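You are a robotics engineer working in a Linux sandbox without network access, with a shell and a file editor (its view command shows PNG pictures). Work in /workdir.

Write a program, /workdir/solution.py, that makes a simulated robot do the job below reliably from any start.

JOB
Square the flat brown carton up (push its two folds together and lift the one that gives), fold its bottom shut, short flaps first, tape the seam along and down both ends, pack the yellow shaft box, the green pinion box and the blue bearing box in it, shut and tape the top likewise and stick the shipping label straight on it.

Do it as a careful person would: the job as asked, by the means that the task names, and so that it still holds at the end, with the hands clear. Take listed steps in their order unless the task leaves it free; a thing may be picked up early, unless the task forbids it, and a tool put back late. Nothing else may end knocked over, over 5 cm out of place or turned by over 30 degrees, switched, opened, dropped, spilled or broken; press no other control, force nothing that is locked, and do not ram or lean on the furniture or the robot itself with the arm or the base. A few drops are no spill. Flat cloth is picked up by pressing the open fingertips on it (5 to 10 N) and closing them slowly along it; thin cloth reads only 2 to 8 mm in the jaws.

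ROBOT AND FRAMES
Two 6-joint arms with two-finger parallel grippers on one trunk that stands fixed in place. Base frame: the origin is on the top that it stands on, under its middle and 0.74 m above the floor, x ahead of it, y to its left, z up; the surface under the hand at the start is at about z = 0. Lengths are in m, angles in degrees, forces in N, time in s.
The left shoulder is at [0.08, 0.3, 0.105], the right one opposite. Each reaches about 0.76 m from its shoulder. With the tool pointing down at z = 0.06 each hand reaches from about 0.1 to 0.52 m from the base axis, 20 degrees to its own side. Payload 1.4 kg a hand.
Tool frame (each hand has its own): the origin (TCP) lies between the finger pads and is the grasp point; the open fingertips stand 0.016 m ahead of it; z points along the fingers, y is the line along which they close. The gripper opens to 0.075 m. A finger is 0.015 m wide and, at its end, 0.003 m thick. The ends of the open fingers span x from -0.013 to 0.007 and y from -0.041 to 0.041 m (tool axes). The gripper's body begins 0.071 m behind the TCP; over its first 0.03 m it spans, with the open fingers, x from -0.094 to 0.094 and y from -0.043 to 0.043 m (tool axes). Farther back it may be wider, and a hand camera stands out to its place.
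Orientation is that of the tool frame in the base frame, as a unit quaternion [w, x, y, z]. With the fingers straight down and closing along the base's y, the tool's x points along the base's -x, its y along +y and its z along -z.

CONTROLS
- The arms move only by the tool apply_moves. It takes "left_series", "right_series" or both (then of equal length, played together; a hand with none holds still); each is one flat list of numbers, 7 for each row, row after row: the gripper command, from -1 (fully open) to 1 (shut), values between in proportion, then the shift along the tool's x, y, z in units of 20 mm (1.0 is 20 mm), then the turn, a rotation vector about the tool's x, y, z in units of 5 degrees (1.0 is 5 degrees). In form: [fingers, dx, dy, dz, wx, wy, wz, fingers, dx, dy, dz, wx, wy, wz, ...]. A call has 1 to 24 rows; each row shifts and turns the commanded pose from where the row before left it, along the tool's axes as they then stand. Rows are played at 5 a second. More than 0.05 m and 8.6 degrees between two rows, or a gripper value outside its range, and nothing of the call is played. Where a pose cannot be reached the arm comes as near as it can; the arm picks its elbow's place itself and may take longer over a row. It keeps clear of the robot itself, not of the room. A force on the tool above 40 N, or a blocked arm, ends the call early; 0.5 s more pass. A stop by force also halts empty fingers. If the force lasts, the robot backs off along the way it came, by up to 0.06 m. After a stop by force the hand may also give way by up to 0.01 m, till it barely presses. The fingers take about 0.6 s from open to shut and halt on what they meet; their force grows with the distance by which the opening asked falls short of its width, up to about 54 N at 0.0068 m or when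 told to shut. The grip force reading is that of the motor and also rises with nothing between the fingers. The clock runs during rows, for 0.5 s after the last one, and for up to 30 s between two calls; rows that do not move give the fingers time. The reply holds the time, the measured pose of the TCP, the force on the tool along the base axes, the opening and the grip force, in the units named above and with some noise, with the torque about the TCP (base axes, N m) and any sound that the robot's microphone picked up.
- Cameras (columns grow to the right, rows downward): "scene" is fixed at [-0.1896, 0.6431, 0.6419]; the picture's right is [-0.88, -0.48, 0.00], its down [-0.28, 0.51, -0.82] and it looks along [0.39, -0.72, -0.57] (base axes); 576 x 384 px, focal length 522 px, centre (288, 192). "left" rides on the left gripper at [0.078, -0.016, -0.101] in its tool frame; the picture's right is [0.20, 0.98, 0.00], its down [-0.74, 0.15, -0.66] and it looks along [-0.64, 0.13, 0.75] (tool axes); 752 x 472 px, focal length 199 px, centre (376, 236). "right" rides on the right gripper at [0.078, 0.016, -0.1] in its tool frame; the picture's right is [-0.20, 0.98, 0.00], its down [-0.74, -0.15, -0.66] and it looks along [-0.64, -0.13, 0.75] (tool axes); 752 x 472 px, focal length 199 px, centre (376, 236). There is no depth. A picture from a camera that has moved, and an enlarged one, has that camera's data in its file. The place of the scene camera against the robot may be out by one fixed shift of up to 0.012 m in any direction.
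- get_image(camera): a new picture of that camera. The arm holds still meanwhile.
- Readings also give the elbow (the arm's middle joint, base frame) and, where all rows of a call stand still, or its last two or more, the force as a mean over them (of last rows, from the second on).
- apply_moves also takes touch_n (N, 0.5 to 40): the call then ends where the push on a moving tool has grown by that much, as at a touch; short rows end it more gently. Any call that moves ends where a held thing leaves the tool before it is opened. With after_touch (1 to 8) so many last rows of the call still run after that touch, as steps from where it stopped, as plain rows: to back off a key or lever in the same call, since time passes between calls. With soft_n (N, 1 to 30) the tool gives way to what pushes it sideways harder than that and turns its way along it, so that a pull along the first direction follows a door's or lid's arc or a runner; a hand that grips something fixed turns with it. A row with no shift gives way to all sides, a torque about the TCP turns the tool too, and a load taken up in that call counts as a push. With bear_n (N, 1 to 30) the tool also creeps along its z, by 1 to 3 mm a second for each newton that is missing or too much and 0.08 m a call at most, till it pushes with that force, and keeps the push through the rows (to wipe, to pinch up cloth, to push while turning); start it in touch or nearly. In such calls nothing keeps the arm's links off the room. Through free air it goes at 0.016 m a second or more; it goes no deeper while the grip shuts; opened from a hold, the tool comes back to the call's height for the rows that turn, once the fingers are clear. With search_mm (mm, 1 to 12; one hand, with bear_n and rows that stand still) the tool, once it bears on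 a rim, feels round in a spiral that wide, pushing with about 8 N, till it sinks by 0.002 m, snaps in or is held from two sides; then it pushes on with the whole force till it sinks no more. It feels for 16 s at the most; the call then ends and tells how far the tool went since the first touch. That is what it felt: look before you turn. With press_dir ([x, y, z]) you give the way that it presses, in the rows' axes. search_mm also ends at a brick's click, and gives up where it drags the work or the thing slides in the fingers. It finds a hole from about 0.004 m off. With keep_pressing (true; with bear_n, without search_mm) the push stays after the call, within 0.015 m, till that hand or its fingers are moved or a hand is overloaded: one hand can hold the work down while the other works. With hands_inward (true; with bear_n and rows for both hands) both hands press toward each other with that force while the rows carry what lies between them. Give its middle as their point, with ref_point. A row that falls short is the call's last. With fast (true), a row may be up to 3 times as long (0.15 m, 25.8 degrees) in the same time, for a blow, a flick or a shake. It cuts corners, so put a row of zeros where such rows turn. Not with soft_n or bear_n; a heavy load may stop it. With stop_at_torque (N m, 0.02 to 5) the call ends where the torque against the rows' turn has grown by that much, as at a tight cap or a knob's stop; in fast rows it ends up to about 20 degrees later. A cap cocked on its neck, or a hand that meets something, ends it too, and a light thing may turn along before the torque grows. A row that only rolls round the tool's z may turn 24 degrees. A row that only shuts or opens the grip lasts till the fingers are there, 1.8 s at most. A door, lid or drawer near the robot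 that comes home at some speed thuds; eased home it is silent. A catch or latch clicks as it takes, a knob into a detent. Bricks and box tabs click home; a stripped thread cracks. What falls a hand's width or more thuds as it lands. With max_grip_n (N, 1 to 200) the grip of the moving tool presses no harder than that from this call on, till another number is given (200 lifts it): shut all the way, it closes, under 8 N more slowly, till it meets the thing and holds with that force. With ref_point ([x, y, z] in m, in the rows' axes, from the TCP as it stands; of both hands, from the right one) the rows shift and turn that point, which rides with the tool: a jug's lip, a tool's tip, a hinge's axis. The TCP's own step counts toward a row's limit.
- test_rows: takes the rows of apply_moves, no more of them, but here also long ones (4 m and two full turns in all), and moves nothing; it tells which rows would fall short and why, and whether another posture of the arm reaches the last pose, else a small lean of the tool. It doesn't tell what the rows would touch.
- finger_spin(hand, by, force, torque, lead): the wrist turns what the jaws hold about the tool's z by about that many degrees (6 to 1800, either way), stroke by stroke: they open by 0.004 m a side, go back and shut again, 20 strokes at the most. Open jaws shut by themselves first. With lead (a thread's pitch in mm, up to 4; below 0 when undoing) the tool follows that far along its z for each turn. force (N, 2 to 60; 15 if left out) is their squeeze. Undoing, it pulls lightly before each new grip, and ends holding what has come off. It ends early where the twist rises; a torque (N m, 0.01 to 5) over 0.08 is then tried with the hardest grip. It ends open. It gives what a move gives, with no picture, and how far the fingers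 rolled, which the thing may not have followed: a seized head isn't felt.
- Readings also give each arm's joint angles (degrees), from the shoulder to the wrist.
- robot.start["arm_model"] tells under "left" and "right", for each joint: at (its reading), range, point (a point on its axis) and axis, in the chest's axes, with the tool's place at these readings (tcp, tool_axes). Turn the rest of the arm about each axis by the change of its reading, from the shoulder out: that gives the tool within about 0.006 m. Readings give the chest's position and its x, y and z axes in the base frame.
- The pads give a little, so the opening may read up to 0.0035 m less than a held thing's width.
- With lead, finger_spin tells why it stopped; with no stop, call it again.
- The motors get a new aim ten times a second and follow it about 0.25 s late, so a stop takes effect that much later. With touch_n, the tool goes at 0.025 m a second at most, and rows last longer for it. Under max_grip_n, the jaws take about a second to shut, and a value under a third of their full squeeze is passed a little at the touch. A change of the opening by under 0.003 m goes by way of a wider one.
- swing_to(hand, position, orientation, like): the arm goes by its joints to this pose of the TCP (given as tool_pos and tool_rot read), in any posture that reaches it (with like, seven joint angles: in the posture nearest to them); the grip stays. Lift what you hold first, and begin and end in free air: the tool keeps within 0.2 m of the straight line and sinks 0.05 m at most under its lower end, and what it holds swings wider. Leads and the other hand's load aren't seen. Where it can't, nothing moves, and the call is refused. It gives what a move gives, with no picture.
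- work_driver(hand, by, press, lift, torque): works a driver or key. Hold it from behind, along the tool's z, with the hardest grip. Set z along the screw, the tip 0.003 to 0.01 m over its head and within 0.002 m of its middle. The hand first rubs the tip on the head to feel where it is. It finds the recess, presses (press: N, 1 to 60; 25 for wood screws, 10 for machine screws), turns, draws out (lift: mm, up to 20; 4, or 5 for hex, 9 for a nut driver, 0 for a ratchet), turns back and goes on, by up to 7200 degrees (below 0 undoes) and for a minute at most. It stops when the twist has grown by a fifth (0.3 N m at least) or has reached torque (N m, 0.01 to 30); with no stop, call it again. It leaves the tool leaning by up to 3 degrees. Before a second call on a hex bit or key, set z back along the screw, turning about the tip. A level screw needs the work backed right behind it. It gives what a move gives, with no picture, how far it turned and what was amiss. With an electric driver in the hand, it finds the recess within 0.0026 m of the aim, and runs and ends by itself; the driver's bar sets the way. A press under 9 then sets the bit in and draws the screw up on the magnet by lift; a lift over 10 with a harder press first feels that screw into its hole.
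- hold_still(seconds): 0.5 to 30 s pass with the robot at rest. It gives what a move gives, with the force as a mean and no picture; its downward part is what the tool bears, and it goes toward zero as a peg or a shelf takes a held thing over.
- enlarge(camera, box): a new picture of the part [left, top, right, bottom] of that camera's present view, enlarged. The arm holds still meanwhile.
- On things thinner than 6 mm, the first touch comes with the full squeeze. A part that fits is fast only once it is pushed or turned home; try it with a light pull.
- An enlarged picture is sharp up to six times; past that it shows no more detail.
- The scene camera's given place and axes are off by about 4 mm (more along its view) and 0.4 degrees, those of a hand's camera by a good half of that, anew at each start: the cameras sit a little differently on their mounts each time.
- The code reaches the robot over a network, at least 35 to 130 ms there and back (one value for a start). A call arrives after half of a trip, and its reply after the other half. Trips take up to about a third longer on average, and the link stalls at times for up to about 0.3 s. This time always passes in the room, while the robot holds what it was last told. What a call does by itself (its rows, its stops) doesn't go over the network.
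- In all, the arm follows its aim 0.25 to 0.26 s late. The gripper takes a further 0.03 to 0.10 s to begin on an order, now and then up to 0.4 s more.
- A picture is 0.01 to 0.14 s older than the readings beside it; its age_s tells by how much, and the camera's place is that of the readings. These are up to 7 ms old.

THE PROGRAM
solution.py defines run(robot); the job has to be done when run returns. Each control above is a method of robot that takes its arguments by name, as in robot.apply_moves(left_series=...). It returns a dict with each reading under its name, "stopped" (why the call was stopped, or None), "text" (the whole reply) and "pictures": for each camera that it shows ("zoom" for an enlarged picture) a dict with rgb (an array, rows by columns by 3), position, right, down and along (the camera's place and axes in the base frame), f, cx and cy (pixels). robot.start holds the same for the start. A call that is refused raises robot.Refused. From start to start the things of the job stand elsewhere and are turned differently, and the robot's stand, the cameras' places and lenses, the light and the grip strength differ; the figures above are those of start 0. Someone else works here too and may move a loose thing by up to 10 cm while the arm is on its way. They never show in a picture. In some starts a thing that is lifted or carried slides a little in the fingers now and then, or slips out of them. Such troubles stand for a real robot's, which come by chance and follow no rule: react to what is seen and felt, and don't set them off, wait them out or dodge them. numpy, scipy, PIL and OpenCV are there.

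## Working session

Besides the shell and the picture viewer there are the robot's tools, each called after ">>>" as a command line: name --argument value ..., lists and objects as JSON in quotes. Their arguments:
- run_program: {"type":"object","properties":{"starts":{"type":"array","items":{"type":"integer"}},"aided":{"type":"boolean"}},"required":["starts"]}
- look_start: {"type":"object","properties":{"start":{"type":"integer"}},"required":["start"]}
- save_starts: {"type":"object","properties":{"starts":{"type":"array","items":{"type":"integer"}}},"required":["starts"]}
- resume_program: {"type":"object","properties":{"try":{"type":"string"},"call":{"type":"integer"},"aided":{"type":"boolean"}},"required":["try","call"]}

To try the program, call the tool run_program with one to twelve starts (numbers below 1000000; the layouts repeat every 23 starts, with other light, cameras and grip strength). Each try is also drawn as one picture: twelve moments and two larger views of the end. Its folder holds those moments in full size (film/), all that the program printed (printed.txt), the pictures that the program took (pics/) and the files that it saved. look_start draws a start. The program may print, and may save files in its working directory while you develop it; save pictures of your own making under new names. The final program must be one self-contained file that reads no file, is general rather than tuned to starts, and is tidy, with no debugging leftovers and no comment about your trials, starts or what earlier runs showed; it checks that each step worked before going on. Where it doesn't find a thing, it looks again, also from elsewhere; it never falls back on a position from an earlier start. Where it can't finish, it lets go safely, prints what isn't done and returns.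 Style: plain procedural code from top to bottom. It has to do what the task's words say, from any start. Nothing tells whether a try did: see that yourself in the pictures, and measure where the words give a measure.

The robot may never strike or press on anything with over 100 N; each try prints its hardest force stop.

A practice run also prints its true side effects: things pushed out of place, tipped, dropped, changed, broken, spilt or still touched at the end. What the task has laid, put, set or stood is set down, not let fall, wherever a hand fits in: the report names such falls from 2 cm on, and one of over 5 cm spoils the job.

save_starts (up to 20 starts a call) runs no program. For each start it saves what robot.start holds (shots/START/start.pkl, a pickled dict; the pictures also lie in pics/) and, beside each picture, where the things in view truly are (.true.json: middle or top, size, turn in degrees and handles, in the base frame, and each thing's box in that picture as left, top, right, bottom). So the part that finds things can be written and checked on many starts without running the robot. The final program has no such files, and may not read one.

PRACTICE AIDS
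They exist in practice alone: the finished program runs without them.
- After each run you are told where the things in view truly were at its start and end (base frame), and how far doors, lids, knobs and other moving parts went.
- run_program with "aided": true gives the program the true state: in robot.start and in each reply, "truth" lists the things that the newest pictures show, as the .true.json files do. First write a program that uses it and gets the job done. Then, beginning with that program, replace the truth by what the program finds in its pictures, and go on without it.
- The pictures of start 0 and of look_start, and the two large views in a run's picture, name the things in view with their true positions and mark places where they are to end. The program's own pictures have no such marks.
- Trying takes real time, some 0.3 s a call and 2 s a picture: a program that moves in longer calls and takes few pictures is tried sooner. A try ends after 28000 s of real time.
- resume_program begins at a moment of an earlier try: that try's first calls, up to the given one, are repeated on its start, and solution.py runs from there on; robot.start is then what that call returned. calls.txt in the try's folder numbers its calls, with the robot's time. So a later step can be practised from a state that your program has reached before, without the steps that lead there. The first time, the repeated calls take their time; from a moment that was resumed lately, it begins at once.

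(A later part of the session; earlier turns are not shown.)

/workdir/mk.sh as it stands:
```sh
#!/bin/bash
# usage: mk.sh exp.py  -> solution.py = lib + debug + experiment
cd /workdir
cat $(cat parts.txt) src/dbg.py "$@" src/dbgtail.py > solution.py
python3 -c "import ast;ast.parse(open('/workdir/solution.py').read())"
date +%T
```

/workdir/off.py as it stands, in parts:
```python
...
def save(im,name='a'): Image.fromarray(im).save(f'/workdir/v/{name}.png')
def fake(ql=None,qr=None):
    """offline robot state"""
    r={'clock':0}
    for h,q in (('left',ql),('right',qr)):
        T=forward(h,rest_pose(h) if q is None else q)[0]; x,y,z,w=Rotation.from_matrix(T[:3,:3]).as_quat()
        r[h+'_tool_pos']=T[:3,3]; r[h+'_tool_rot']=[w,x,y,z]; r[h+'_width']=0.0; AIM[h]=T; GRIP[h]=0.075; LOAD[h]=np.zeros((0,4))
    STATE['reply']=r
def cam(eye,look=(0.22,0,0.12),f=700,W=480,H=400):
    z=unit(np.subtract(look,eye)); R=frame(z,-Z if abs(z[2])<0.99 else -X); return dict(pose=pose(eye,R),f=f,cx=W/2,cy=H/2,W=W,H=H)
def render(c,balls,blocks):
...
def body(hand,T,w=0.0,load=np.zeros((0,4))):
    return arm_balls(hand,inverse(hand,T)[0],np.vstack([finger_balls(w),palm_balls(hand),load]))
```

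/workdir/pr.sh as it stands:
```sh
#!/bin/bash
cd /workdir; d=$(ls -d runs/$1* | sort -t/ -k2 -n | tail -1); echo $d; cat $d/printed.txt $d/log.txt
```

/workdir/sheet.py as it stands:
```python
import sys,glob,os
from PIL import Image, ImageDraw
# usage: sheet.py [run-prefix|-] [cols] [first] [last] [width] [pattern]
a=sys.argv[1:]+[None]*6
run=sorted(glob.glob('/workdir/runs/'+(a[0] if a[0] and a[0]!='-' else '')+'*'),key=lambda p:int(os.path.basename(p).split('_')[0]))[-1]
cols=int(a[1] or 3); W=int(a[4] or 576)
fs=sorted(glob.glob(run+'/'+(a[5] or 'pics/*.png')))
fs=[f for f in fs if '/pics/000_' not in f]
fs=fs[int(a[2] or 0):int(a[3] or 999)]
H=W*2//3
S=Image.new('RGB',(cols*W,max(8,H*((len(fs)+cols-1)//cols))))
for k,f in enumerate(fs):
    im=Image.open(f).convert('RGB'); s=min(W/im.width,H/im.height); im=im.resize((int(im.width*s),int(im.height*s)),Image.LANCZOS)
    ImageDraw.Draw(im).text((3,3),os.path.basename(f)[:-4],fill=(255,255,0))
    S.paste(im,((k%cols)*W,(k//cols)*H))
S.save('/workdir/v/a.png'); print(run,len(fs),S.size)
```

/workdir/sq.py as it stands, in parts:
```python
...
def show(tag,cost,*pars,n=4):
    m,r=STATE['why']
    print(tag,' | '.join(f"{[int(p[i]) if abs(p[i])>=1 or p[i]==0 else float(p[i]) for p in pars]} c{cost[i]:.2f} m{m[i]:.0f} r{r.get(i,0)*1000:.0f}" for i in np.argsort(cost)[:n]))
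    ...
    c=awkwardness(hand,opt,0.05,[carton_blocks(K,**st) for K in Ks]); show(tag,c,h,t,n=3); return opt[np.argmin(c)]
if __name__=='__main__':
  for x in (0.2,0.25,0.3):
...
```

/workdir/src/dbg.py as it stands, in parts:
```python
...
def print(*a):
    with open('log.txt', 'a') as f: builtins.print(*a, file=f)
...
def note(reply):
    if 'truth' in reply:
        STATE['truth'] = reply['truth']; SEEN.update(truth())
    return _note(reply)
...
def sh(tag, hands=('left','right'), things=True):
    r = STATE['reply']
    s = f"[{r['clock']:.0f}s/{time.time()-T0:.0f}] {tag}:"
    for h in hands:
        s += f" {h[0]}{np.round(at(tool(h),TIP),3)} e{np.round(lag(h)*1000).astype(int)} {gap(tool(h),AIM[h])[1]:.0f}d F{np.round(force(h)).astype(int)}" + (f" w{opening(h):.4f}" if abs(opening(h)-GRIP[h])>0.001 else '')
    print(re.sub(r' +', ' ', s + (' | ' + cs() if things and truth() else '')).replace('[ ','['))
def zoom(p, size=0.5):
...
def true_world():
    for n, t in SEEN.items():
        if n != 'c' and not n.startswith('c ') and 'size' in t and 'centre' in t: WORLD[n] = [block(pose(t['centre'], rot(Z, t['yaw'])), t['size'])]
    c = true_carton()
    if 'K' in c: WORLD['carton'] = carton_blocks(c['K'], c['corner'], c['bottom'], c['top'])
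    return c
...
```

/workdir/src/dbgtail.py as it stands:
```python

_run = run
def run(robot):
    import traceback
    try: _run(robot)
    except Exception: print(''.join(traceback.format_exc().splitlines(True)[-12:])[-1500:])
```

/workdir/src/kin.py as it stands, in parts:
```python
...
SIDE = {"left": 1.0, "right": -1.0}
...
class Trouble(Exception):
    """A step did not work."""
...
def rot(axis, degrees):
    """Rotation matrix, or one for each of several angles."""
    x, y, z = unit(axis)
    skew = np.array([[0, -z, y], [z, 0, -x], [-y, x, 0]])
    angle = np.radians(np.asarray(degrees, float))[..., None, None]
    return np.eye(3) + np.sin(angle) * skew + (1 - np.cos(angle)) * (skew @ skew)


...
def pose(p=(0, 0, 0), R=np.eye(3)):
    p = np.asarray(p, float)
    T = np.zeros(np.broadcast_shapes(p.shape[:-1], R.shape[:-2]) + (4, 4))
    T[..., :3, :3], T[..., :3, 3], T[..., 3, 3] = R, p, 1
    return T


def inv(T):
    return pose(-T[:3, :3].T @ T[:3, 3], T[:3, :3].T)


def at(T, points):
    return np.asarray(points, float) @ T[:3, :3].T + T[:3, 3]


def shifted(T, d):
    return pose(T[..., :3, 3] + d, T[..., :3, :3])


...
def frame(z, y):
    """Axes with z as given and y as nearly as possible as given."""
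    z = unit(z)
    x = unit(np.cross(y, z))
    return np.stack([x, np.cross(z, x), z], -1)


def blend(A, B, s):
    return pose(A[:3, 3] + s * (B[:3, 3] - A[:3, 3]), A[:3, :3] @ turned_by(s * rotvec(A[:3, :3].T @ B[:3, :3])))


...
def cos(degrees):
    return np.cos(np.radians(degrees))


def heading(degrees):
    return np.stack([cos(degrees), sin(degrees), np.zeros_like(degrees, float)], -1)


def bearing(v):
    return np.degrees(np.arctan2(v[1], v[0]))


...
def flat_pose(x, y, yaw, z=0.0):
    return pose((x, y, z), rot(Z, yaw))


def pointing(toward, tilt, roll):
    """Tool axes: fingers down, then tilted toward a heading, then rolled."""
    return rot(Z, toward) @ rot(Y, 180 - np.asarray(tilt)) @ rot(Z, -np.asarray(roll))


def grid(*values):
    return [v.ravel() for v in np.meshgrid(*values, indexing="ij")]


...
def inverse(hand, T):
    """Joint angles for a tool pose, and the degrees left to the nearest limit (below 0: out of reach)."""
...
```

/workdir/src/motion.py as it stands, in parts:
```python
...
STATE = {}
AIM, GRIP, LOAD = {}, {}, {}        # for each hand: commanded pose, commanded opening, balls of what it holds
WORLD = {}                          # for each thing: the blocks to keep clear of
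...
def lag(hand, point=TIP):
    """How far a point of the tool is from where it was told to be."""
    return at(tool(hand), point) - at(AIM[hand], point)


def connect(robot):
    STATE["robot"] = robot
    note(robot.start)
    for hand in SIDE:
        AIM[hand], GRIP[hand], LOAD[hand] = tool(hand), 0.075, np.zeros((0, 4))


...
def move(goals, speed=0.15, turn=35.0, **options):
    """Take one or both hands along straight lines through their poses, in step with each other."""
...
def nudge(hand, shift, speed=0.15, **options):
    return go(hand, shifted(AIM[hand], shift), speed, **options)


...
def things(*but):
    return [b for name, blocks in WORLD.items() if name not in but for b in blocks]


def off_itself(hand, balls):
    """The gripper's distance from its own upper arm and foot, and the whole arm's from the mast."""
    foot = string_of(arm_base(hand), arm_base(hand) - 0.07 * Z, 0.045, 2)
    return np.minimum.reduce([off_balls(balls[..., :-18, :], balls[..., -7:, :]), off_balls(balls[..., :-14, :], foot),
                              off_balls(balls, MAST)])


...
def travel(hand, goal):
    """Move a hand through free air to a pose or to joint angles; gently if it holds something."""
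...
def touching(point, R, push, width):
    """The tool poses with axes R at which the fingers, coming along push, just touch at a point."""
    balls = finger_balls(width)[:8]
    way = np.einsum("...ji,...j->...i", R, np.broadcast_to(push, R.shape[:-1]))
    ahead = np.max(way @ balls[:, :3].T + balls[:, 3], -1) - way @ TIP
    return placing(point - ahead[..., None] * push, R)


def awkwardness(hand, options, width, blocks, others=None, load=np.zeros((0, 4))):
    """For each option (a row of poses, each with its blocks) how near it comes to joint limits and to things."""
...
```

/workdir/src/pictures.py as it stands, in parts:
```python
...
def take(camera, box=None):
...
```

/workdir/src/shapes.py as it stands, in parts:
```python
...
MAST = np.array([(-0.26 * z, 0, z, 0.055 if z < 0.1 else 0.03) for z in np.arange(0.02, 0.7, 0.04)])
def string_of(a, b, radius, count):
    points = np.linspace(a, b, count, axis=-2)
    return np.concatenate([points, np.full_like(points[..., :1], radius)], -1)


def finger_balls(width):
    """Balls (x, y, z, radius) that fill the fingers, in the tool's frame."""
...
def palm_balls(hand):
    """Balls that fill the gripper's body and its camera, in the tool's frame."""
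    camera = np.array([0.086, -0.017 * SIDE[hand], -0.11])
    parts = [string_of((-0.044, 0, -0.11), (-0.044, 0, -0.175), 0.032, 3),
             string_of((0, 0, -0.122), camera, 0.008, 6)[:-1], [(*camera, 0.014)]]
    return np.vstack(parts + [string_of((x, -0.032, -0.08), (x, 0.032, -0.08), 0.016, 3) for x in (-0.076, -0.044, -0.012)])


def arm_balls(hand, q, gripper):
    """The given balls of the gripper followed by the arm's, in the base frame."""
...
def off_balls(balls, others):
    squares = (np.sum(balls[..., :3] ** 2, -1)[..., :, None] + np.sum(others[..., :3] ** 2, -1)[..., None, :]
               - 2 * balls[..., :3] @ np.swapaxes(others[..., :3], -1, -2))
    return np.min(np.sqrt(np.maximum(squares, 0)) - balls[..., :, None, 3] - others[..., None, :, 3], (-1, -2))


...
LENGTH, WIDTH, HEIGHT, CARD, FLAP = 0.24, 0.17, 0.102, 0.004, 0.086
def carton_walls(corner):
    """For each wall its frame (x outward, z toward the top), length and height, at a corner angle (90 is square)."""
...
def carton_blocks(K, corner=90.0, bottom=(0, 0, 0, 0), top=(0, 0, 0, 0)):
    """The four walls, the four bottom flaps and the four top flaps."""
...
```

```bash
cd /workdir && cat >> src/shapes.py <<'EOF'


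# ---------------------------------------------------------------- the tape gun
# Its frame lies in the roller's middle: x along the handle toward the roller, z up as it lies on the table.

ROLLER, ROLL, HUB, GUN_LEVEL = 0.012, 0.053, 0.036, 0.029
ROLL_MIDDLE, HANDLE_ROOT, HANDLE_END = np.array([[-0.1025, 0.0595, 0], [-0.1615, 0.0335, 0], [-0.295, 0.0335, 0]])
GUN_HOLD = pose((-0.1795, 0.0335, -0.007), frame(-Z, -Y))
GUN_BALLS = np.vstack([string_of(-0.017 * Z, 0.017 * Z, ROLLER, 3), string_of(HANDLE_ROOT, HANDLE_END + 0.015 * X, 0.018, 5),
                       string_of((-0.03, 0.018, 0), (-0.05, 0.035, 0), 0.024, 2),
                       [(*(ROLL_MIDDLE + 0.028 * heading(a)), 0.03) for a in range(0, 360, 60)]])


def carried(T, balls):
    return np.column_stack([at(T, balls[:, :3]), balls[:, 3]])
EOF
cat > t.py <<'EOF'
exec(open('sq.py').read().split("if __name__")[0])
def gunp(S,x,z,a): return S@pose([x,0,z],rot(Y,-a)@np.column_stack([-X,Z,Y]))@GUN_HOLD
load=carried(inv(GUN_HOLD),GUN_BALLS)
ims=[]
for hd in (0,25,45,65,90):
  for top,st,R0 in ((0.19,dict(bottom=[90]*4),rot(X,180)),(0.106,dict(bottom=[90]*4,top=[90]*4),np.eye(3))):
    S=flat_pose(0.25,0.0,hd,top); K=pose([0.25,0,top-0.053],S[:3,:3]@R0); B=carton_blocks(K,**st)
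    G=np.array([gunp(S,*a) for a in ((-0.136,-0.05,65),(-0.136,0.0,65),(-0.09,0.012,70),(0,0.012,70),(0.124,0.012,50),(0.136,-0.05,35),(0.136,-0.05,70))])
    q,m=inverse('left',G); gb=np.array([body('left',g,0.022,load) for g in G])
    print(hd,top,'gun margins',m.round(),'J5',q[:,4].round(),'self',(off_itself('left',gb)*1000).round())
    h,t,x=grid(np.arange(0,360,10),np.arange(-60,61,5),[0,0.04]); ok=np.abs(cos(h))>0.65; h,t,x=h[ok],t[ok],x[ok]
    o=S@touching(x[:,None]*X,pointing(h,t,0),-Z,0.075); c=awkwardness('right',np.repeat(o[:,None],3,1),0.075,[B]*3,gb[:3]); show('   hold1',c,h,t,x); H1=o[np.argmin(c)]
    h,t,x=grid(np.arange(0,360,10),np.arange(-60,61,5),[-0.04,0,0.04]); ok=np.abs(cos(h))<0.4; h,t,x=h[ok],t[ok],x[ok]
    o=S@touching(x[:,None]*X-0.068*Y,pointing(h,t,0),-Z,0.075); c=awkwardness('right',np.repeat(o[:,None],5,1),0.075,[B]*5,gb[2:]); show('   hold2',c,h,t,x); H2=o[np.argmin(c)]
    if hd in (0,45) and top>0.15:
        for g,H in ((0,H1),(2,H1),(3,H2),(6,H2)): ims.append(render(cam([1.3,-0.5,0.9],(0.22,0,0.2),800),[gb[g],body('right',H,0.075),MAST],B))
save(np.vstack([np.hstack(ims[:4]),np.hstack(ims[4:])]))
EOF
time python3 t.py
```

```text
0 0.19 gun margins [40. 40. 42. 29. 16. 14. 19.] J5 [-40. -40. -46. -59. -72. -74. -69.] self [ 77.  90. 127. 214. 211. 205. 218.]
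   hold1 [40, 40, 0.04] c0.94 m39 r1 | [40, 35, 0.04] c1.15 m32 r-1 | [40, 30, 0.04] c1.49 m25 r-3 | [40, 25, 0.04] c1.58 m18 r-3
   hold2 [70, 55, 0.04] c0.05 m51 r27 | [70, 60, 0.04] c0.05 m48 r27 | [80, 55, 0.04] c0.06 m45 r27 | [80, 55, 0] c0.06 m45 r27
0 0.106 gun margins [24. 35. 41. 29. 16. 14. 19.] J5 [-40. -40. -46. -59. -72. -74. -69.] self [ 39.  63. 104. 177. 219. 220. 218.]
   hold1 [320, -30, 0] c0.37 m11 r22 | [320, -25, 0] c0.43 m12 r16 | [320, -15, 0.04] c0.46 m8 r27 | [320, -20, 0.04] c0.48 m8 r27
   hold2 [90, 45, 0] c0.05 m47 r27 | [80, 50, 0.04] c0.05 m46 r27 | [90, 45, 0.04] c0.05 m46 r27 | [90, 50, 0.04] c0.06 m45 r27
25 0.19 gun margins [43. 43. 43. 49. 32. 27. 38.] J5 [  8.   8.  -0. -25. -56. -61. -50.] self [ 90. 109. 147. 212. 222. 224. 220.]
   hold1 [40, 45, 0.04] c0.51 m47 r6 | [40, 50, 0.04] c0.68 m55 r3 | [40, 40, 0.04] c1.31 m40 r-2 | [40, 35, 0.04] c1.76 m33 r-5
   hold2 [70, 60, 0.04] c0.07 m33 r27 | [70, 60, 0] c0.07 m33 r27 | [70, 60, -0.04] c0.08 m33 r27 | [70, 55, 0.04] c0.08 m32 r27
25 0.106 gun margins [26. 37. 40. 42. 32. 27. 38.] J5 [  8.   8.  -0. -25. -56. -61. -50.] self [ 56.  82. 120. 182. 222. 224. 194.]
   hold1 [40, 45, 0.04] c0.51 m55 r6 | [40, 50, 0.04] c0.68 m49 r3 | [320, 0, 0.04] c0.97 m5 r8 | [320, -5, 0.04] c1.09 m2 r11
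   hold2 [70, 55, -0.04] c0.06 m38 r27 | [70, 55, 0] c0.06 m38 r27 | [70, 55, 0.04] c0.06 m38 r27 | [80, 50, 0] c0.07 m35 r27
45 0.19 gun margins [49. 49. 52. 42. 47. 38. 48.] J5 [ 39.  39.  33.  10. -41. -50. -29.] self [ 95. 107. 133. 202. 223. 200. 204.]
   hold1 [40, 50, 0.04] c0.69 m48 r3 | [40, 45, 0.04] c1.01 m41 r-0 | [40, 50, 0] c1.87 m47 r-6 | [40, 40, 0.04] c1.97 m34 r-6
   hold2 [250, -55, 0.04] c0.58 m7 r20 | [250, -50, 0.04] c0.58 m6 r22 | [250, -60, 0.04] c0.60 m7 r19 | [250, -45, 0.04] c0.61 m5 r24
45 0.106 gun margins [32. 42. 44. 40. 41. 32. 29.] J5 [ 39.  39.  33.  10. -41. -50. -29.] self [ 54.  85. 109. 168. 182. 153. 134.]
   hold1 [40, 50, 0.04] c0.68 m55 r3 | [40, 45, 0.04] c1.00 m60 r-0 | [40, 50, 0] c1.87 m47 r-6 | [40, 40, 0.04] c1.95 m53 r-6
   hold2 [250, -40, 0] c0.13 m23 r26 | [250, -35, 0] c0.13 m23 r27 | [250, -40, 0.04] c0.13 m23 r26 | [70, 55, 0.04] c0.13 m22 r27
65 0.19 gun margins [26. 26. 29. 42. 30. 29. 27.] J5 [ 62.  62.  59.  46. -20. -38.   4.] self [ 94. 106. 123. 181. 211. 129. 177.]
   hold1 [40, 50, 0.04] c1.28 m33 r-2 | [40, 50, 0] c1.90 m30 r-6 | [40, 45, 0.04] c1.98 m27 r-6 | [40, 45, 0] c2.27 m26 r-7
   hold2 [290, 20, 0] c10.37 m1 r-20 | [290, 20, -0.04] c18.17 m5 r-26 | [110, -50, 0] c18.74 m10 r-26 | [100, -60, -0.04] c20.80 m17 r-27
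65 0.106 gun margins [26. 26. 29. 41. 30. 11. 22.] J5 [ 62.  62.  59.  46. -20. -38.   4.] self [ 73.  85. 102. 148. 131.  60.  97.]
   hold1 [40, 50, 0.04] c1.26 m46 r-2 | [40, 50, 0] c1.88 m44 r-6 | [40, 45, 0.04] c1.94 m47 r-6 | [40, 45, 0] c2.22 m45 r-7
   hold2 [250, -30, 0] c0.59 m6 r22 | [250, -35, -0.04] c0.59 m5 r27 | [250, -30, -0.04] c0.60 m7 r17 | [250, -35, 0] c0.64 m5 r27
90 0.19 gun margins [ 3.  3.  3.  5.  5. -6. 12.] J5 [85. 85. 85. 83. 62.  0. 76.] self [ 99. 112. 117. 129. 197. 107. 173.]
   hold1 [220, -40, 0.04] c3.36 m3 r-9 | [210, -40, 0.04] c3.49 m15 r-11 | [220, -50, 0] c4.11 m1 r-10 | [220, -40, 0] c4.11 m1 r-10
   hold2 [260, 20, -0.04] c15.60 m1 r-24 | [290, 20, -0.04] c17.91 m10 r-26 | [270, 20, -0.04] c18.00 m4 r-26 | [290, 15, -0.04] c22.53 m3 r-28
90 0.106 gun margins [  3.   3.   3.   5.   5. -14.  12.] J5 [85. 85. 85. 83. 62.  0. 76.] self [ 78.  91.  96. 109. 118.  27.  91.]
   hold1 [220, -40, 0.04] c0.66 m22 r5 | [220, -35, 0.04] c0.96 m21 r1 | [220, -50, 0.04] c1.17 m24 r-1 | [220, -30, 0.04] c1.50 m20 r-3
   hold2 [250, 0, 0] c3.13 m4 r-8 | [250, 5, 0] c3.37 m7 r-10 | [250, -5, 0] c3.38 m1 r-8 | [270, 0, -0.04] c6.01 m6 r-15
real	0m5.590s
user	0m5.310s
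sys	0m0.364s
```

View /workdir/v/a.png

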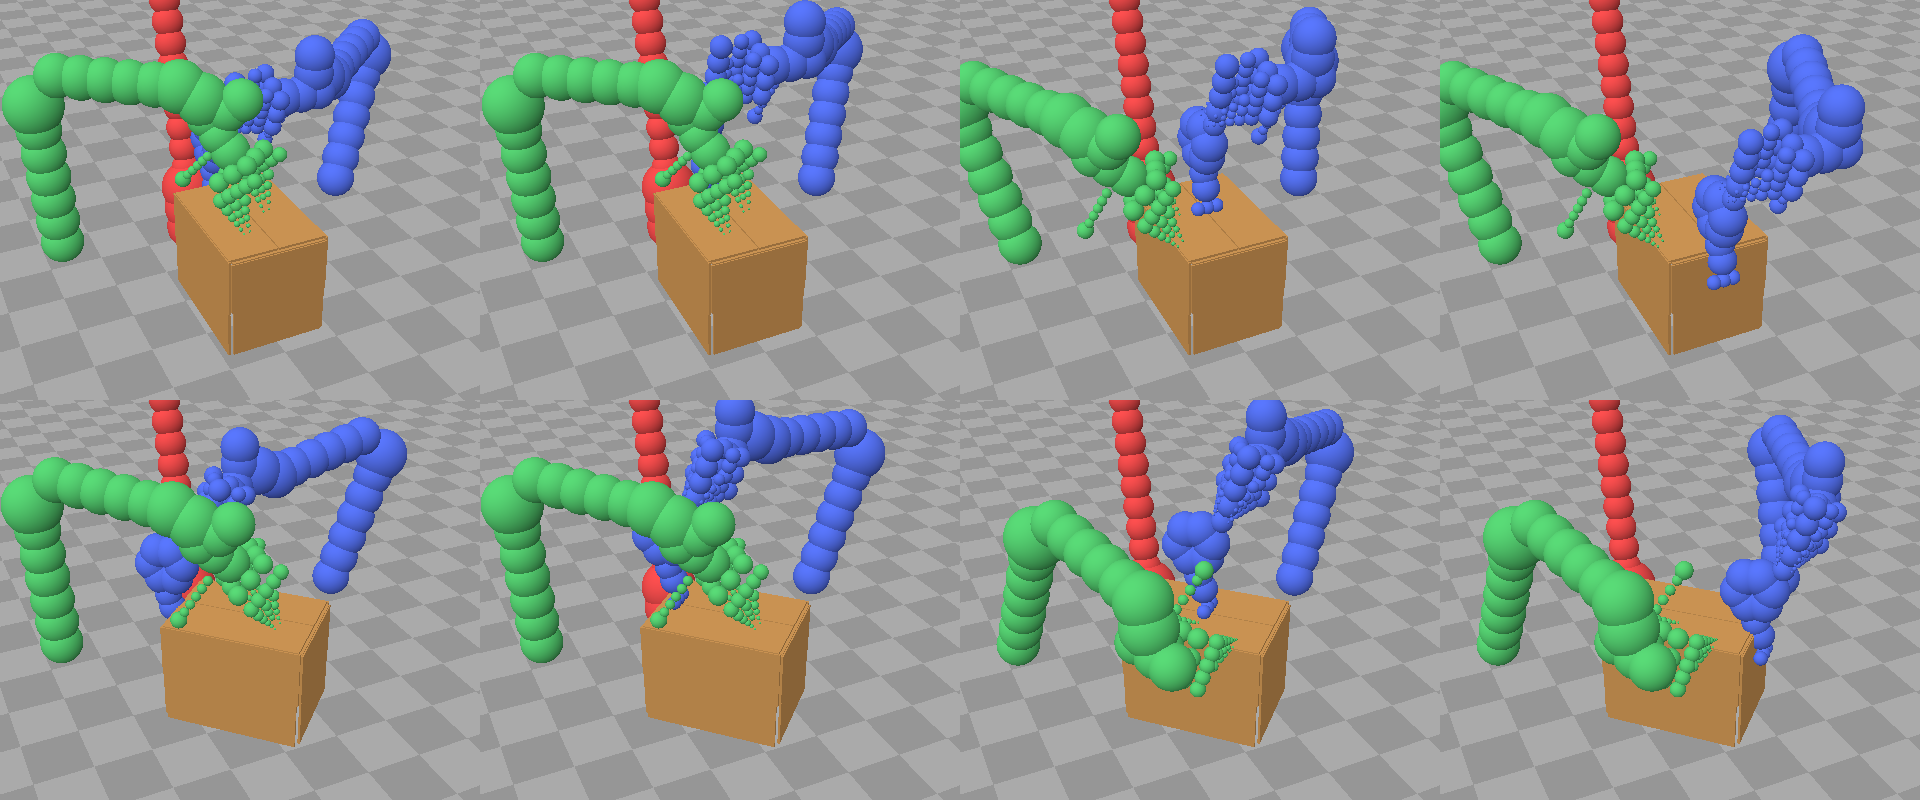

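```bash
cd /workdir && cat >> src/motion.py <<'EOF'


def best_option(hand, options, width, blocks, others=None, extra=0.0):
    cost = awkwardness(hand, options, width, blocks, others) + extra
    k = np.argmin(cost)
    print(f"   option {hand} {k} cost {cost[k]:.2f} margin {STATE['why'][0][k]:.0f} room {STATE['why'][1].get(k, 0):.3f}")  # DBG
    if cost[k] > 6:
        raise Trouble(f"the {hand} hand has no room")
    return options[k]


def best_pair(options, width, blocks, extra=None):
    """One option for each hand, so that the two also keep clear of each other."""
    costs, picks, bodies = {}, {}, {}
    for hand in SIDE:
        cost = awkwardness(hand, options[hand], width, blocks) + (extra[hand] if extra else 0)
        order = np.argsort(cost)[:400]
        picks[hand] = np.concatenate([order[:12], order[12:60:4], order[60::16]])
        costs[hand] = cost[picks[hand]]
        gripper = np.vstack([finger_balls(width)[::2], palm_balls(hand)])
        bodies[hand] = arm_balls(hand, inverse(hand, options[hand][picks[hand]])[0], gripper)[..., :-10, :]
    room = np.array([off_balls(body, bodies["right"]).min(-1) for body in bodies["left"]])
    total = costs["left"][:, None] + costs["right"] + np.exp(-np.maximum(room - 0.008, -0.03) / 0.009)
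    i, j = np.unravel_index(np.argmin(total), total.shape)
    print(f"   pair {picks['left'][i]} {picks['right'][j]} cost {costs['left'][i]:.2f} {costs['right'][j]:.2f} room {room[i, j]:.3f}")  # DBG
    if total[i, j] > 8:
        raise Trouble("the hands have no room")
    return {"left": options["left"][picks["left"][i]], "right": options["right"][picks["right"][j]]}
EOF
cat > src/carton.py <<'EOF'


# ---------------------------------------------------------------- handling the carton

CARTON = {"K": None, "corner": 2.0, "bottom": [0.0] * 4, "top": [0.0] * 4}
END = {"bottom": -1, "top": 1}


def carton_at(**changes):
    return carton_blocks(**{**CARTON, **changes})


def set_carton(**changes):
    CARTON.update(changes)
    WORLD["carton"] = carton_at()


def on_table(K, height=0.0):
    lowest = min(T[2, 3] - np.abs(T[2, :3]) @ half for T, half in carton_at(K=K))
    return shifted(K, (height - lowest) * Z)


def facing(K, long):
    """Which of the two long or the two short walls is on each hand's side."""
    k = int(long)
    if (K @ carton_walls(90)[k][0])[1, 0] < 0:
        k += 2
    return {"left": k, "right": (k + 2) % 4}


def squeeze_plan(goal, long):
    K = CARTON["K"]
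    path = [on_table(blend(K, goal, s), 0.02) for s in np.linspace(0, 1, 7)]
    toward, tilt = grid(np.arange(0, 360, 10), [-60, -50, -40, -30, -20, -10, 10, 20, 30, 40, 50, 60])
    holds, options = touching(np.zeros(3), pointing(toward, tilt, 0), -Z, 0.05), {}
    walls = {hand: carton_walls(CARTON["corner"])[k][0] for hand, k in facing(path[3], long).items()}
    for hand in SIDE:
        options[hand] = np.array([K] + path + [goal]) @ (walls[hand] @ pose(X * CARD / 2, frame(X, Y)) @ holds)[:, None]
    tracks = best_pair(options, 0.05, [carton_at(K=T) + things("carton") for T in [K] + path + [goal]])
    return tracks, {hand: (np.array([K] + path + [goal]) @ walls[hand])[:, :3, 0] for hand in SIDE}


def carry(goal, long):
    """Take the carton between both hands by two opposite walls and set it down in another pose."""
    goal = on_table(goal)
    tracks, outward = squeeze_plan(goal, long)
    for hand in SIDE:
        GRIP[hand] = 0.05
        travel(hand, shifted(tracks[hand][0], 0.035 * outward[hand][0]))
    depth = 0.008
    for _ in range(3):
        move({hand: shifted(tracks[hand][0], -depth * outward[hand][0]) for hand in SIDE}, 0.06)
        given = np.mean([lag(hand) @ outward[hand][0] for hand in SIDE])
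        sh("squeeze")  # DBG
        if given > 0.007:
            break
        depth += 0.01 - max(given, 0)
    move({hand: shifted(tracks[hand][1:], -depth * outward[hand][1:]) for hand in SIDE}, 0.08, 30)
    sh("carried")  # DBG
    move({hand: shifted(tracks[hand][-1], 0.035 * outward[hand][-1]) for hand in SIDE}, 0.06)
    set_carton(K=goal)


def hinge_frame(end, k):
    """A flap's hinge: x outward, z along the open flap."""
    T, _, height = carton_walls(CARTON["corner"])[k]
    return CARTON["K"] @ T @ pose(END[end] * height / 2 * Z, rot(X, 0 if end == "top" else 180))


def fold_plan(end, long, angles, radius=0.06):
    toward, tilt, roll = grid(np.arange(0, 360, 20), np.arange(10, 61, 10), np.arange(-120, 121, 20))
    axes, flaps = pointing(toward, tilt, roll)[:, None], facing(CARTON["K"], long)
    options, outward = {}, {}
    for hand, k in flaps.items():
        F = hinge_frame(end, k) @ pose(R=rot(Y, -angles))
        outward[hand] = F[:, :3, 0]
        options[hand] = touching((F @ [CARD / 2, 0, radius, 1])[:, :3], np.repeat(axes, len(angles), 1), -outward[hand], 0.0)
    blocks = [carton_at(**{end: [a if k % 2 == long else now for k, now in enumerate(CARTON[end])]}) for a in angles]
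    return best_pair(options, 0.0, [b + things("carton") for b in blocks]), outward
EOF
echo "src/kin.py src/shapes.py src/motion.py src/pictures.py src/carton.py" > parts.txt
cat > t.py <<'EOF'
exec(open('off.py').read())
fake()
import time
toward, tilt, roll = grid(np.arange(0, 360, 20), np.arange(10, 61, 10), np.arange(-120, 121, 20))
def desc(T): 
    z=T[:3,2]; h=bearing(z); t=np.degrees(np.arccos(-z[2])); r=-bearing((pointing(h,t,0).T@T[:3,:3])[:,0]); return f"({h:.0f},{t:.0f},{r:.0f})"
ims=[]
for hd in (90,45,20,0):
  for end in ('bottom','top'):
    set_carton(K=pose(),corner=90,bottom=[0 if end=='bottom' else 90]*4,top=[0]*4)
    set_carton(K=on_table(pose([0.25,0,0],rot(Z,hd)@rot(X,180*(end=='bottom')))))
    for long,ang in ((0,np.arange(0,136,22.5)),(1,np.arange(0,91,22.5))):
        print(hd,end,long,end='')
        try:
            tr,_=fold_plan(end,long,ang); print('        ',desc(tr['left'][0]),desc(tr['right'][0]))
            if not long: ims.append(render(cam([1.3,-0.5,0.9],(0.22,0,0.2),800),[body(h,tr[h][4]) for h in SIDE]+[MAST],carton_at(**{end:[90,0,90,0]})))
        except Trouble as e: print(e)
        CARTON[end]=[90,0,90,0]
ims+=[ims[0]*0]*8
save(np.vstack([np.hstack(ims[:4]),np.hstack(ims[4:8])]))
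EOF
time python3 t.py
```

```text
90 bottom 0   pair 1215 279 cost 0.26 0.26 room 0.070
         (-60,40,-0) (60,40,0)
90 bottom 1   pair 1088 228 cost 0.24 0.06 room 0.047
         (-100,60,60) (40,60,20)
90 top 0   pair 1215 266 cost 0.16 0.13 room 0.053
         (-60,40,-0) (60,30,-0)
90 top 1   pair 1305 444 cost 0.06 0.13 room 0.047
         (-40,50,-20) (100,50,-80)
45 bottom 0   pair 33 278 cost 0.84 0.30 room 0.037
         (0,30,20) (60,40,-20)
45 bottom 1   pair 1316 381 cost 0.07 0.08 room 0.053
         (-40,60,-60) (80,60,-40)
45 top 0   pair 1059 345 cost 0.38 0.13 room 0.061
         (-100,40,0) (80,30,20)
45 top 1   pair 1303 367 cost 0.06 0.06 room 0.052
         (-40,50,-60) (80,50,-60)
20 bottom 0   pair 1359 200 cost 0.52 0.41 room 0.029
         (-20,30,20) (40,40,-20)
20 bottom 1   pair 1165 383 cost 0.07 0.07 room 0.059
         (-80,60,40) (80,60,0)
20 top 0   pair 1359 200 cost 0.21 0.22 room 0.029
         (-20,30,20) (40,40,-20)
20 top 1   pair 1153 368 cost 0.06 0.06 room 0.055
         (-80,50,60) (80,50,-40)
0 bottom 0   pair 1370 215 cost 0.59 0.50 room 0.027
         (-20,40,-20) (40,50,20)
0 bottom 1   pair 1162 384 cost 0.07 0.07 room 0.062
         (-80,60,-20) (80,60,20)
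0 top 0   pair 1281 201 cost 0.21 0.26 room 0.018
         (-40,30,20) (40,40,0)
0 top 1   pair 1152 368 cost 0.06 0.06 room 0.057
         (-80,50,40) (80,50,-40)
real	0m9.380s
user	0m9.214s
sys	0m0.248s
```

```bash
cd /workdir && cat >> src/dbg.py <<'EOF'
def sync():
    c = true_world()
    if not c['fresh']: take('scene'); c = true_world()
    set_carton(K=c['K'], corner=c['corner'], bottom=list(c['bottom']), top=list(c['top'])); return c['K']
def pic(size=0.7): zoom(CARTON['K'][:3,3]+0.05*Z,size)
def wait(t): note(STATE['robot'].hold_still(seconds=t))
EOF
tail -2 runs/018*/calls.txt; cat > exp/e7.py <<'EOF'
def run(robot):
    connect(robot); take('scene'); K=sync(); sh('start')
    GRIP['right']=0.0; GRIP['left']=0.06
    nudge('right',[0,-0.03,0.08])
    carry(pose([0.25,0,0],rot(Z,45)@rot(X,180)),False); sync(); sh('flipped'); pic()
    carry(pose([0.25,0,0],rot(Z,20)@rot(X,180)),True); sync(); sh('yawed'); pic()
    ang=np.arange(0,136,15.)
    tr,out=fold_plan('bottom',0,ang)
    for h in SIDE:
        GRIP[h]=0.0; travel(h,shifted(tr[h][0],0.03*out[h][0]))
    sh('ready'); pic()
    def to(ks): move({h:tr[h][ks] for h in SIDE},0.08)
    for k in (0,2,4,6,8,9):
        to([max(k-1,0),k]); sh(f'fold {ang[k]}')
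    pic()
    def up(): to([8,6,4,2,1]); sh('free',[])
    up()
    for t in (0.5,8,0.5):
        to([2,4,6,8,9]); move({h:shifted(AIM[h],-0.01*out[h][9]) for h in SIDE}); wait(t); sh('held'); up()
    pic()
EOF
./mk.sh exp/e7.py
```

```text
69 162.0 s get_image
70 162.0 s enlarge
23:16:49
```

>>> resume_program --try "018_start19" --call 69 --aided true

```text
start 19: the program ran to its end; ended at 253 s after 41 calls; force stops 0; side effects: none; picture: runs/019_start19/film.png
truly, at the start (base frame, m): yellow shaft box middle [0.195, -0.24, 0.017], turned -66.0 degrees; flat brown carton inside top [0.28, 0.105, 0.089], turned 90.0 degrees; green pinion box middle [0.312, -0.3, 0.015], turned 25.0 degrees; shipping label middle [0.092, 0.5, 0.075], turned 90.0 degrees; flat brown carton back bottom flap middle [0.329, 0.275, 0.012], turned to 0.0 degrees (shut 90.0, open 0.0); flat brown carton back wall middle [0.235, 0.275, 0.012], turned to 178.0 degrees (shut 90.0, open 0.0); flat brown carton front bottom flap middle [0.329, 0.105, 0.002], turned to 0.0 degrees (shut 90.0, open 0.0); flat brown carton left bottom flap middle [0.325, 0.07, 0.009], turned to 0.0 degrees (shut 90.0, open 0.0); flat brown carton back top flap middle [0.141, 0.275, 0.012], turned to 0.0 degrees (shut 90.0, open 0.0); flat brown carton left wall middle [0.235, 0.07, 0.009], turned to 2.0 degrees (shut 90.0, open 0.0); red tape gun middle [0.28, 0.586, 0.029], turned -82.0 degrees; flat brown carton left top flap middle [0.145, 0.07, 0.009], turned to 0.0 degrees (shut 90.0, open 0.0); label feeder middle [0.059, 0.5, 0.038], turned 90.0 degrees
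truly, at the end (base frame, m): flat brown carton middle [0.245, -0.137, 0.137], turned 36.0 degrees; yellow shaft box middle [0.235, -0.429, 0.017], turned -20.0 degrees; flat brown carton inside top [0.194, -0.066, 0.181], turned 36.0 degrees; green pinion box middle [0.312, -0.3, 0.015], turned 25.0 degrees; blue bearing box middle [0.205, -0.332, 0.01], turned 160.0 degrees; shipping label middle [0.092, 0.5, 0.075], turned 90.0 degrees; flat brown carton back bottom flap middle [0.152, 0.011, 0.23], turned to -1.4 degrees (shut 90.0, open 0.0); flat brown carton right bottom flap middle [0.297, 0.007, 0.226], turned to 1.4 degrees (shut 90.0, open 0.0); flat brown carton left bottom flap middle [0.124, -0.119, 0.216], turned to 41.7 degrees (shut 90.0, open 0.0); flat brown carton back wall middle [0.152, 0.01, 0.137], turned to 93.5 degrees (shut 90.0, open 0.0); flat brown carton right wall middle [0.298, 0.007, 0.137], turned to 86.5 degrees (shut 90.0, open 0.0); flat brown carton front bottom flap middle [0.245, -0.138, 0.23], turned to -1.5 degrees (shut 90.0, open 0.0); flat brown carton left wall middle [0.099, -0.134, 0.137], turned to 86.5 degrees (shut 90.0, open 0.0); flat brown carton right top flap middle [0.299, 0.008, 0.047], turned to -1.1 degrees (shut 90.0, open 0.0); flat brown carton back top flap middle [0.153, 0.009, 0.043], turned to 2.1 degrees (shut 90.0, open 0.0); flat brown carton left top flap middle [0.099, -0.134, 0.047], turned to -0.0 degrees (shut 90.0, open 0.0)
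truly, parts that move: flat brown carton back bottom flap turns from 90 (shut) to 0 (open) degrees: 0 at the start, -13.5 to 1 on the way, -1.4 at the end; flat brown carton back wall turns from 90 (shut) to 0 (open) degrees: 178 at the start, 45 to 178 on the way, 93.5 at the end; flat brown carton front bottom flap turns from 90 (shut) to 0 (open) degrees: 0 at the start, -3.1 to 1.1 on the way, -1.5 at the end; flat brown carton left bottom flap turns from 90 (shut) to 0 (open) degrees: 0 at the start, 0 to 77.2 on the way, 41.7 at the end; flat brown carton back top flap turns from 90 (shut) to 0 (open) degrees: 0 at the start, -11.3 to 6.1 on the way, 2.1 at the end; flat brown carton left wall turns from 90 (shut) to 0 (open) degrees: 2 at the start, 2 to 135 on the way, 86.5 at the end; flat brown carton left top flap turns from 90 (shut) to 0 (open) degrees: 0 at the start, 0 to 0 on the way, -0 at the end; flat brown carton right wall turns from 90 (shut) to 0 (open) degrees: 82 at the start, 55.8 to 135 on the way, 86.5 at the end
```

```bash
cd /workdir && ./pr.sh | cut -c1-260; python3 sheet.py - 3 1 12 500
```

```text
runs/019_start19
[162s/126] start: l[0.242 0.291 0.062] e[0 0 0] 0d F[1 0 1] w0.0601 r[0.252 -0.126 0.003] e[0 0 0] 0d F[0 -1 0] w0.0000 | K[0.247 0.002 0.088] yaw88 up-y~0 c94 b[-0,1,-0,0] t[-1,1,-0,1]
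   pair 131 76 cost 0.25 0.46 room 0.252
[173s/141] squeeze: l[0.255 0.132 0.085] e[4 9 -3] 2d F[2 4 0] r[0.247 -0.119 0.092] e[3 -3 3] 1d F[0 -2 2] | K[0.248 0.004 0.089] yaw89 up-y~0 c91 b[-0,1,-0,0] t[-1,1,-0,1]
[174s/142] squeeze: l[0.251 0.134 0.08 ] e[1 15 -8] 4d F[3 7 1] r[0.248 -0.116 0.092] e[3 -4 3] 1d F[4 -8 3] | K[0.246 0.006 0.089] yaw90 up-y~0 c89 b[-0,1,-0,0] t[-1,1,-0,1]
[179s/151] carried: l[0.341 0.087 0.142] e[8 4 5] 2d F[1 1 2] r[0.17 -0.082 0.147] e[1 -2 10] 2d F[-1 0 2] | K[0.245 0.016 0.137] yaw57 up-z~0 c70 b[0,1,-0,0] t[-1,1,-0,1?]
[180s/153] flipped: l[0.356 0.111 0.137] e[-8 -7 0] 1d F[-1 0 0] r[0.152 -0.101 0.14 ] e[14 14 3] 1d F[1 -2 0] | K[0.244 0.015 0.137] yaw57 up-z~0 c70 b[0,1,-0,0?] t[-1,1,-0,1]
   pair 411 309 cost 0.16 0.36 room 0.181
clipped right [ 0.334 -0.091  0.141] [10. 37. 87. 90. 75. 19.] -1.8
[197s/179] squeeze: l[0.187 0.081 0.139] e[-6 -2 3] 2d F[-3 2 1] r[0.314 -0.04 0.138] e[19 12 2] 1d F[3 -3 1] | K[0.249 0.016 0.137] yaw57 up-z~0 c69 b[0,1,-0,0] t[-1,1,-0?,1]
[198s/181] squeeze: l[0.19 0.083 0.139] e[-6 3 3] 3d F[-4 5 4] r[0.314 -0.039 0.138] e[21 11 2] 2d F[8 -5 0] | K[0.25 0.018 0.136] yaw56 up-z~0 c68 b[0,1,-0,0] t[-1,1,-0?,0]
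[201s/189] carried: l[0.259 0.089 0.141] e[7 8 4] 6d F[0 5 4] r[0.267 -0.071 0.139] e[18 11 2] 2d F[-1 -10 4] | K[0.252 0.009 0.136] yaw24 up-z~0 c56 b[0,1,-0,1] t[-1,1,-0?,-0]
[203s/192] yawed: l[0.23 0.115 0.139] e[-6 -9 2] 1d F[0 -2 2] r[0.275 -0.109 0.141] e[11 16 4] 1d F[0 1 1] | K[0.244 0.005 0.137] yaw20 up-z~0 c65 b[0,1,-0,1] t[-1,1,-0?,-0]
   pair 1246 216 cost 1.58 0.90 room 0.080
[212s/210] ready: l[0.402 0.037 0.241] e[-4 -4 -3] 1d F[0 1 -1] r[0.108 -0.018 0.253] e[13 14 10] 2d F[-1 2 3] | K[0.244 -0.02 0.137] yaw9 up-z~0 c78 b[1,1,-0,1] t[-1,1?,-0,-0]
[214s/214] fold 0.0: l[0.377 0.041 0.242] e[2 -3 -2] 2d F[3 1 1] r[0.133 -0.02 0.249] e[8 15 5] 2d F[-2 0 1] | K[0.254 -0.03 0.137] yaw16 up-z~0 c90 b[4,1,7,1] t[-1,1?,-0,-0]
[215s/217] fold 30.0: l[0.363 0.054 0.245] e[22 6 3] 7d F[7 4 2] r[0.153 -0.022 0.245] e[-2 15 7] 5d F[-7 -2 5] | K[0.273 -0.022 0.136] yaw23 up-z~0 c105 b[4,1,22,-4] t[-1,1?,-0,-0]
[216s/220] fold 60.0: l[0.352 0.062 0.246] e[41 11 26] 13d F[11 8 4] r[0.172 -0.029 0.233] e[-7 11 15] 6d F[-10 -5 11] | K[0.276 -0.031 0.136] yaw28 up-z~0 c104 b[2,1,43,-11] t[-1,1?,-0,-2]
[218s/223] fold 90.0: l[0.352 0.066 0.241] e[53 15 53] 18d F[12 10 8] r[0.186 -0.034 0.222] e[-3 6 32] 5d F[-14 -10 17] | K[0.283 -0.037 0.136] yaw31 up-z~0 c101 b[2,1,55,-14] t[-1,1?,-0,-8]
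[219s/226] fold 120.0: l[0.362 0.066 0.223] e[58 15 64] 19d F[9 12 9] r[0.2 -0.035 0.212] e[16 5 52] 7d F[-12 -12 18] | K[0.291 -0.041 0.136] yaw32 up-z~0 c97 b[5,1,66,-12] t[-1,1?,-0,-11]
[220s/228] fold 135.0: l[0.368 0.063 0.21 ] e[56 13 64] 19d F[7 14 11] r[0.204 -0.034 0.209] e[26 5 61] 9d F[-12 -14 18] | K[0.292 -0.042 0.136] yaw31 up-z~0 c96 b[9,1,70,-11] t[-1,1?,-0,-11]
[222s/236] free: | K[0.24 -0.047 0.137] yaw28 up-z~0 c94 b[1,1,46,-1] t[-1,1?,-0,1]
[227s/245] held: l[0.313 0.041 0.141] e[-6 -9 2] 1d F[0 0 0] r[0.2 -0.008 0.206] e[29 31 65] 11d F[1 0 23] | K[0.207 -0.051 0.138] yaw36 up-z~1 c87 b[2,-1,69,-6] t[-1,0,-0?,6]
[230s/251] free: | K[0.209 -0.055 0.137] yaw36 up-z~0 c87 b[1,-1,38,-1] t[-1,0?,-0,2]
[242s/274] held: l[0.313 0.04 0.141] e[-5 -9 2] 1d F[0 0 0] r[0.201 -0.009 0.208] e[31 30 67] 11d F[2 1 23] | K[0.204 -0.056 0.137] yaw36 up-z~0 c87 b[1,-2,67,-5] t[-1,0,-0?,3]
[245s/279] free: | K[0.205 -0.059 0.137] yaw36 up-z~0 c87 b[1,-2,38,-1] t[-1,0?,-0,1]
[250s/289] held: l[0.312 0.042 0.141] e[-7 -8 2] 1d F[0 0 1] r[0.2 -0.008 0.208] e[29 31 68] 11d F[3 1 22] | K[0.197 -0.059 0.137] yaw35 up-z~0 c87 b[1,-2,77,-5] t[-1,-2,-0?,6]
[253s/295] free: | K[0.199 -0.063 0.137] yaw35 up-z~0 c86 b[1,-2,42,-1] t[-1,-2?,-0,2]
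/workdir/runs/019_start19 6 (1500, 666)
```

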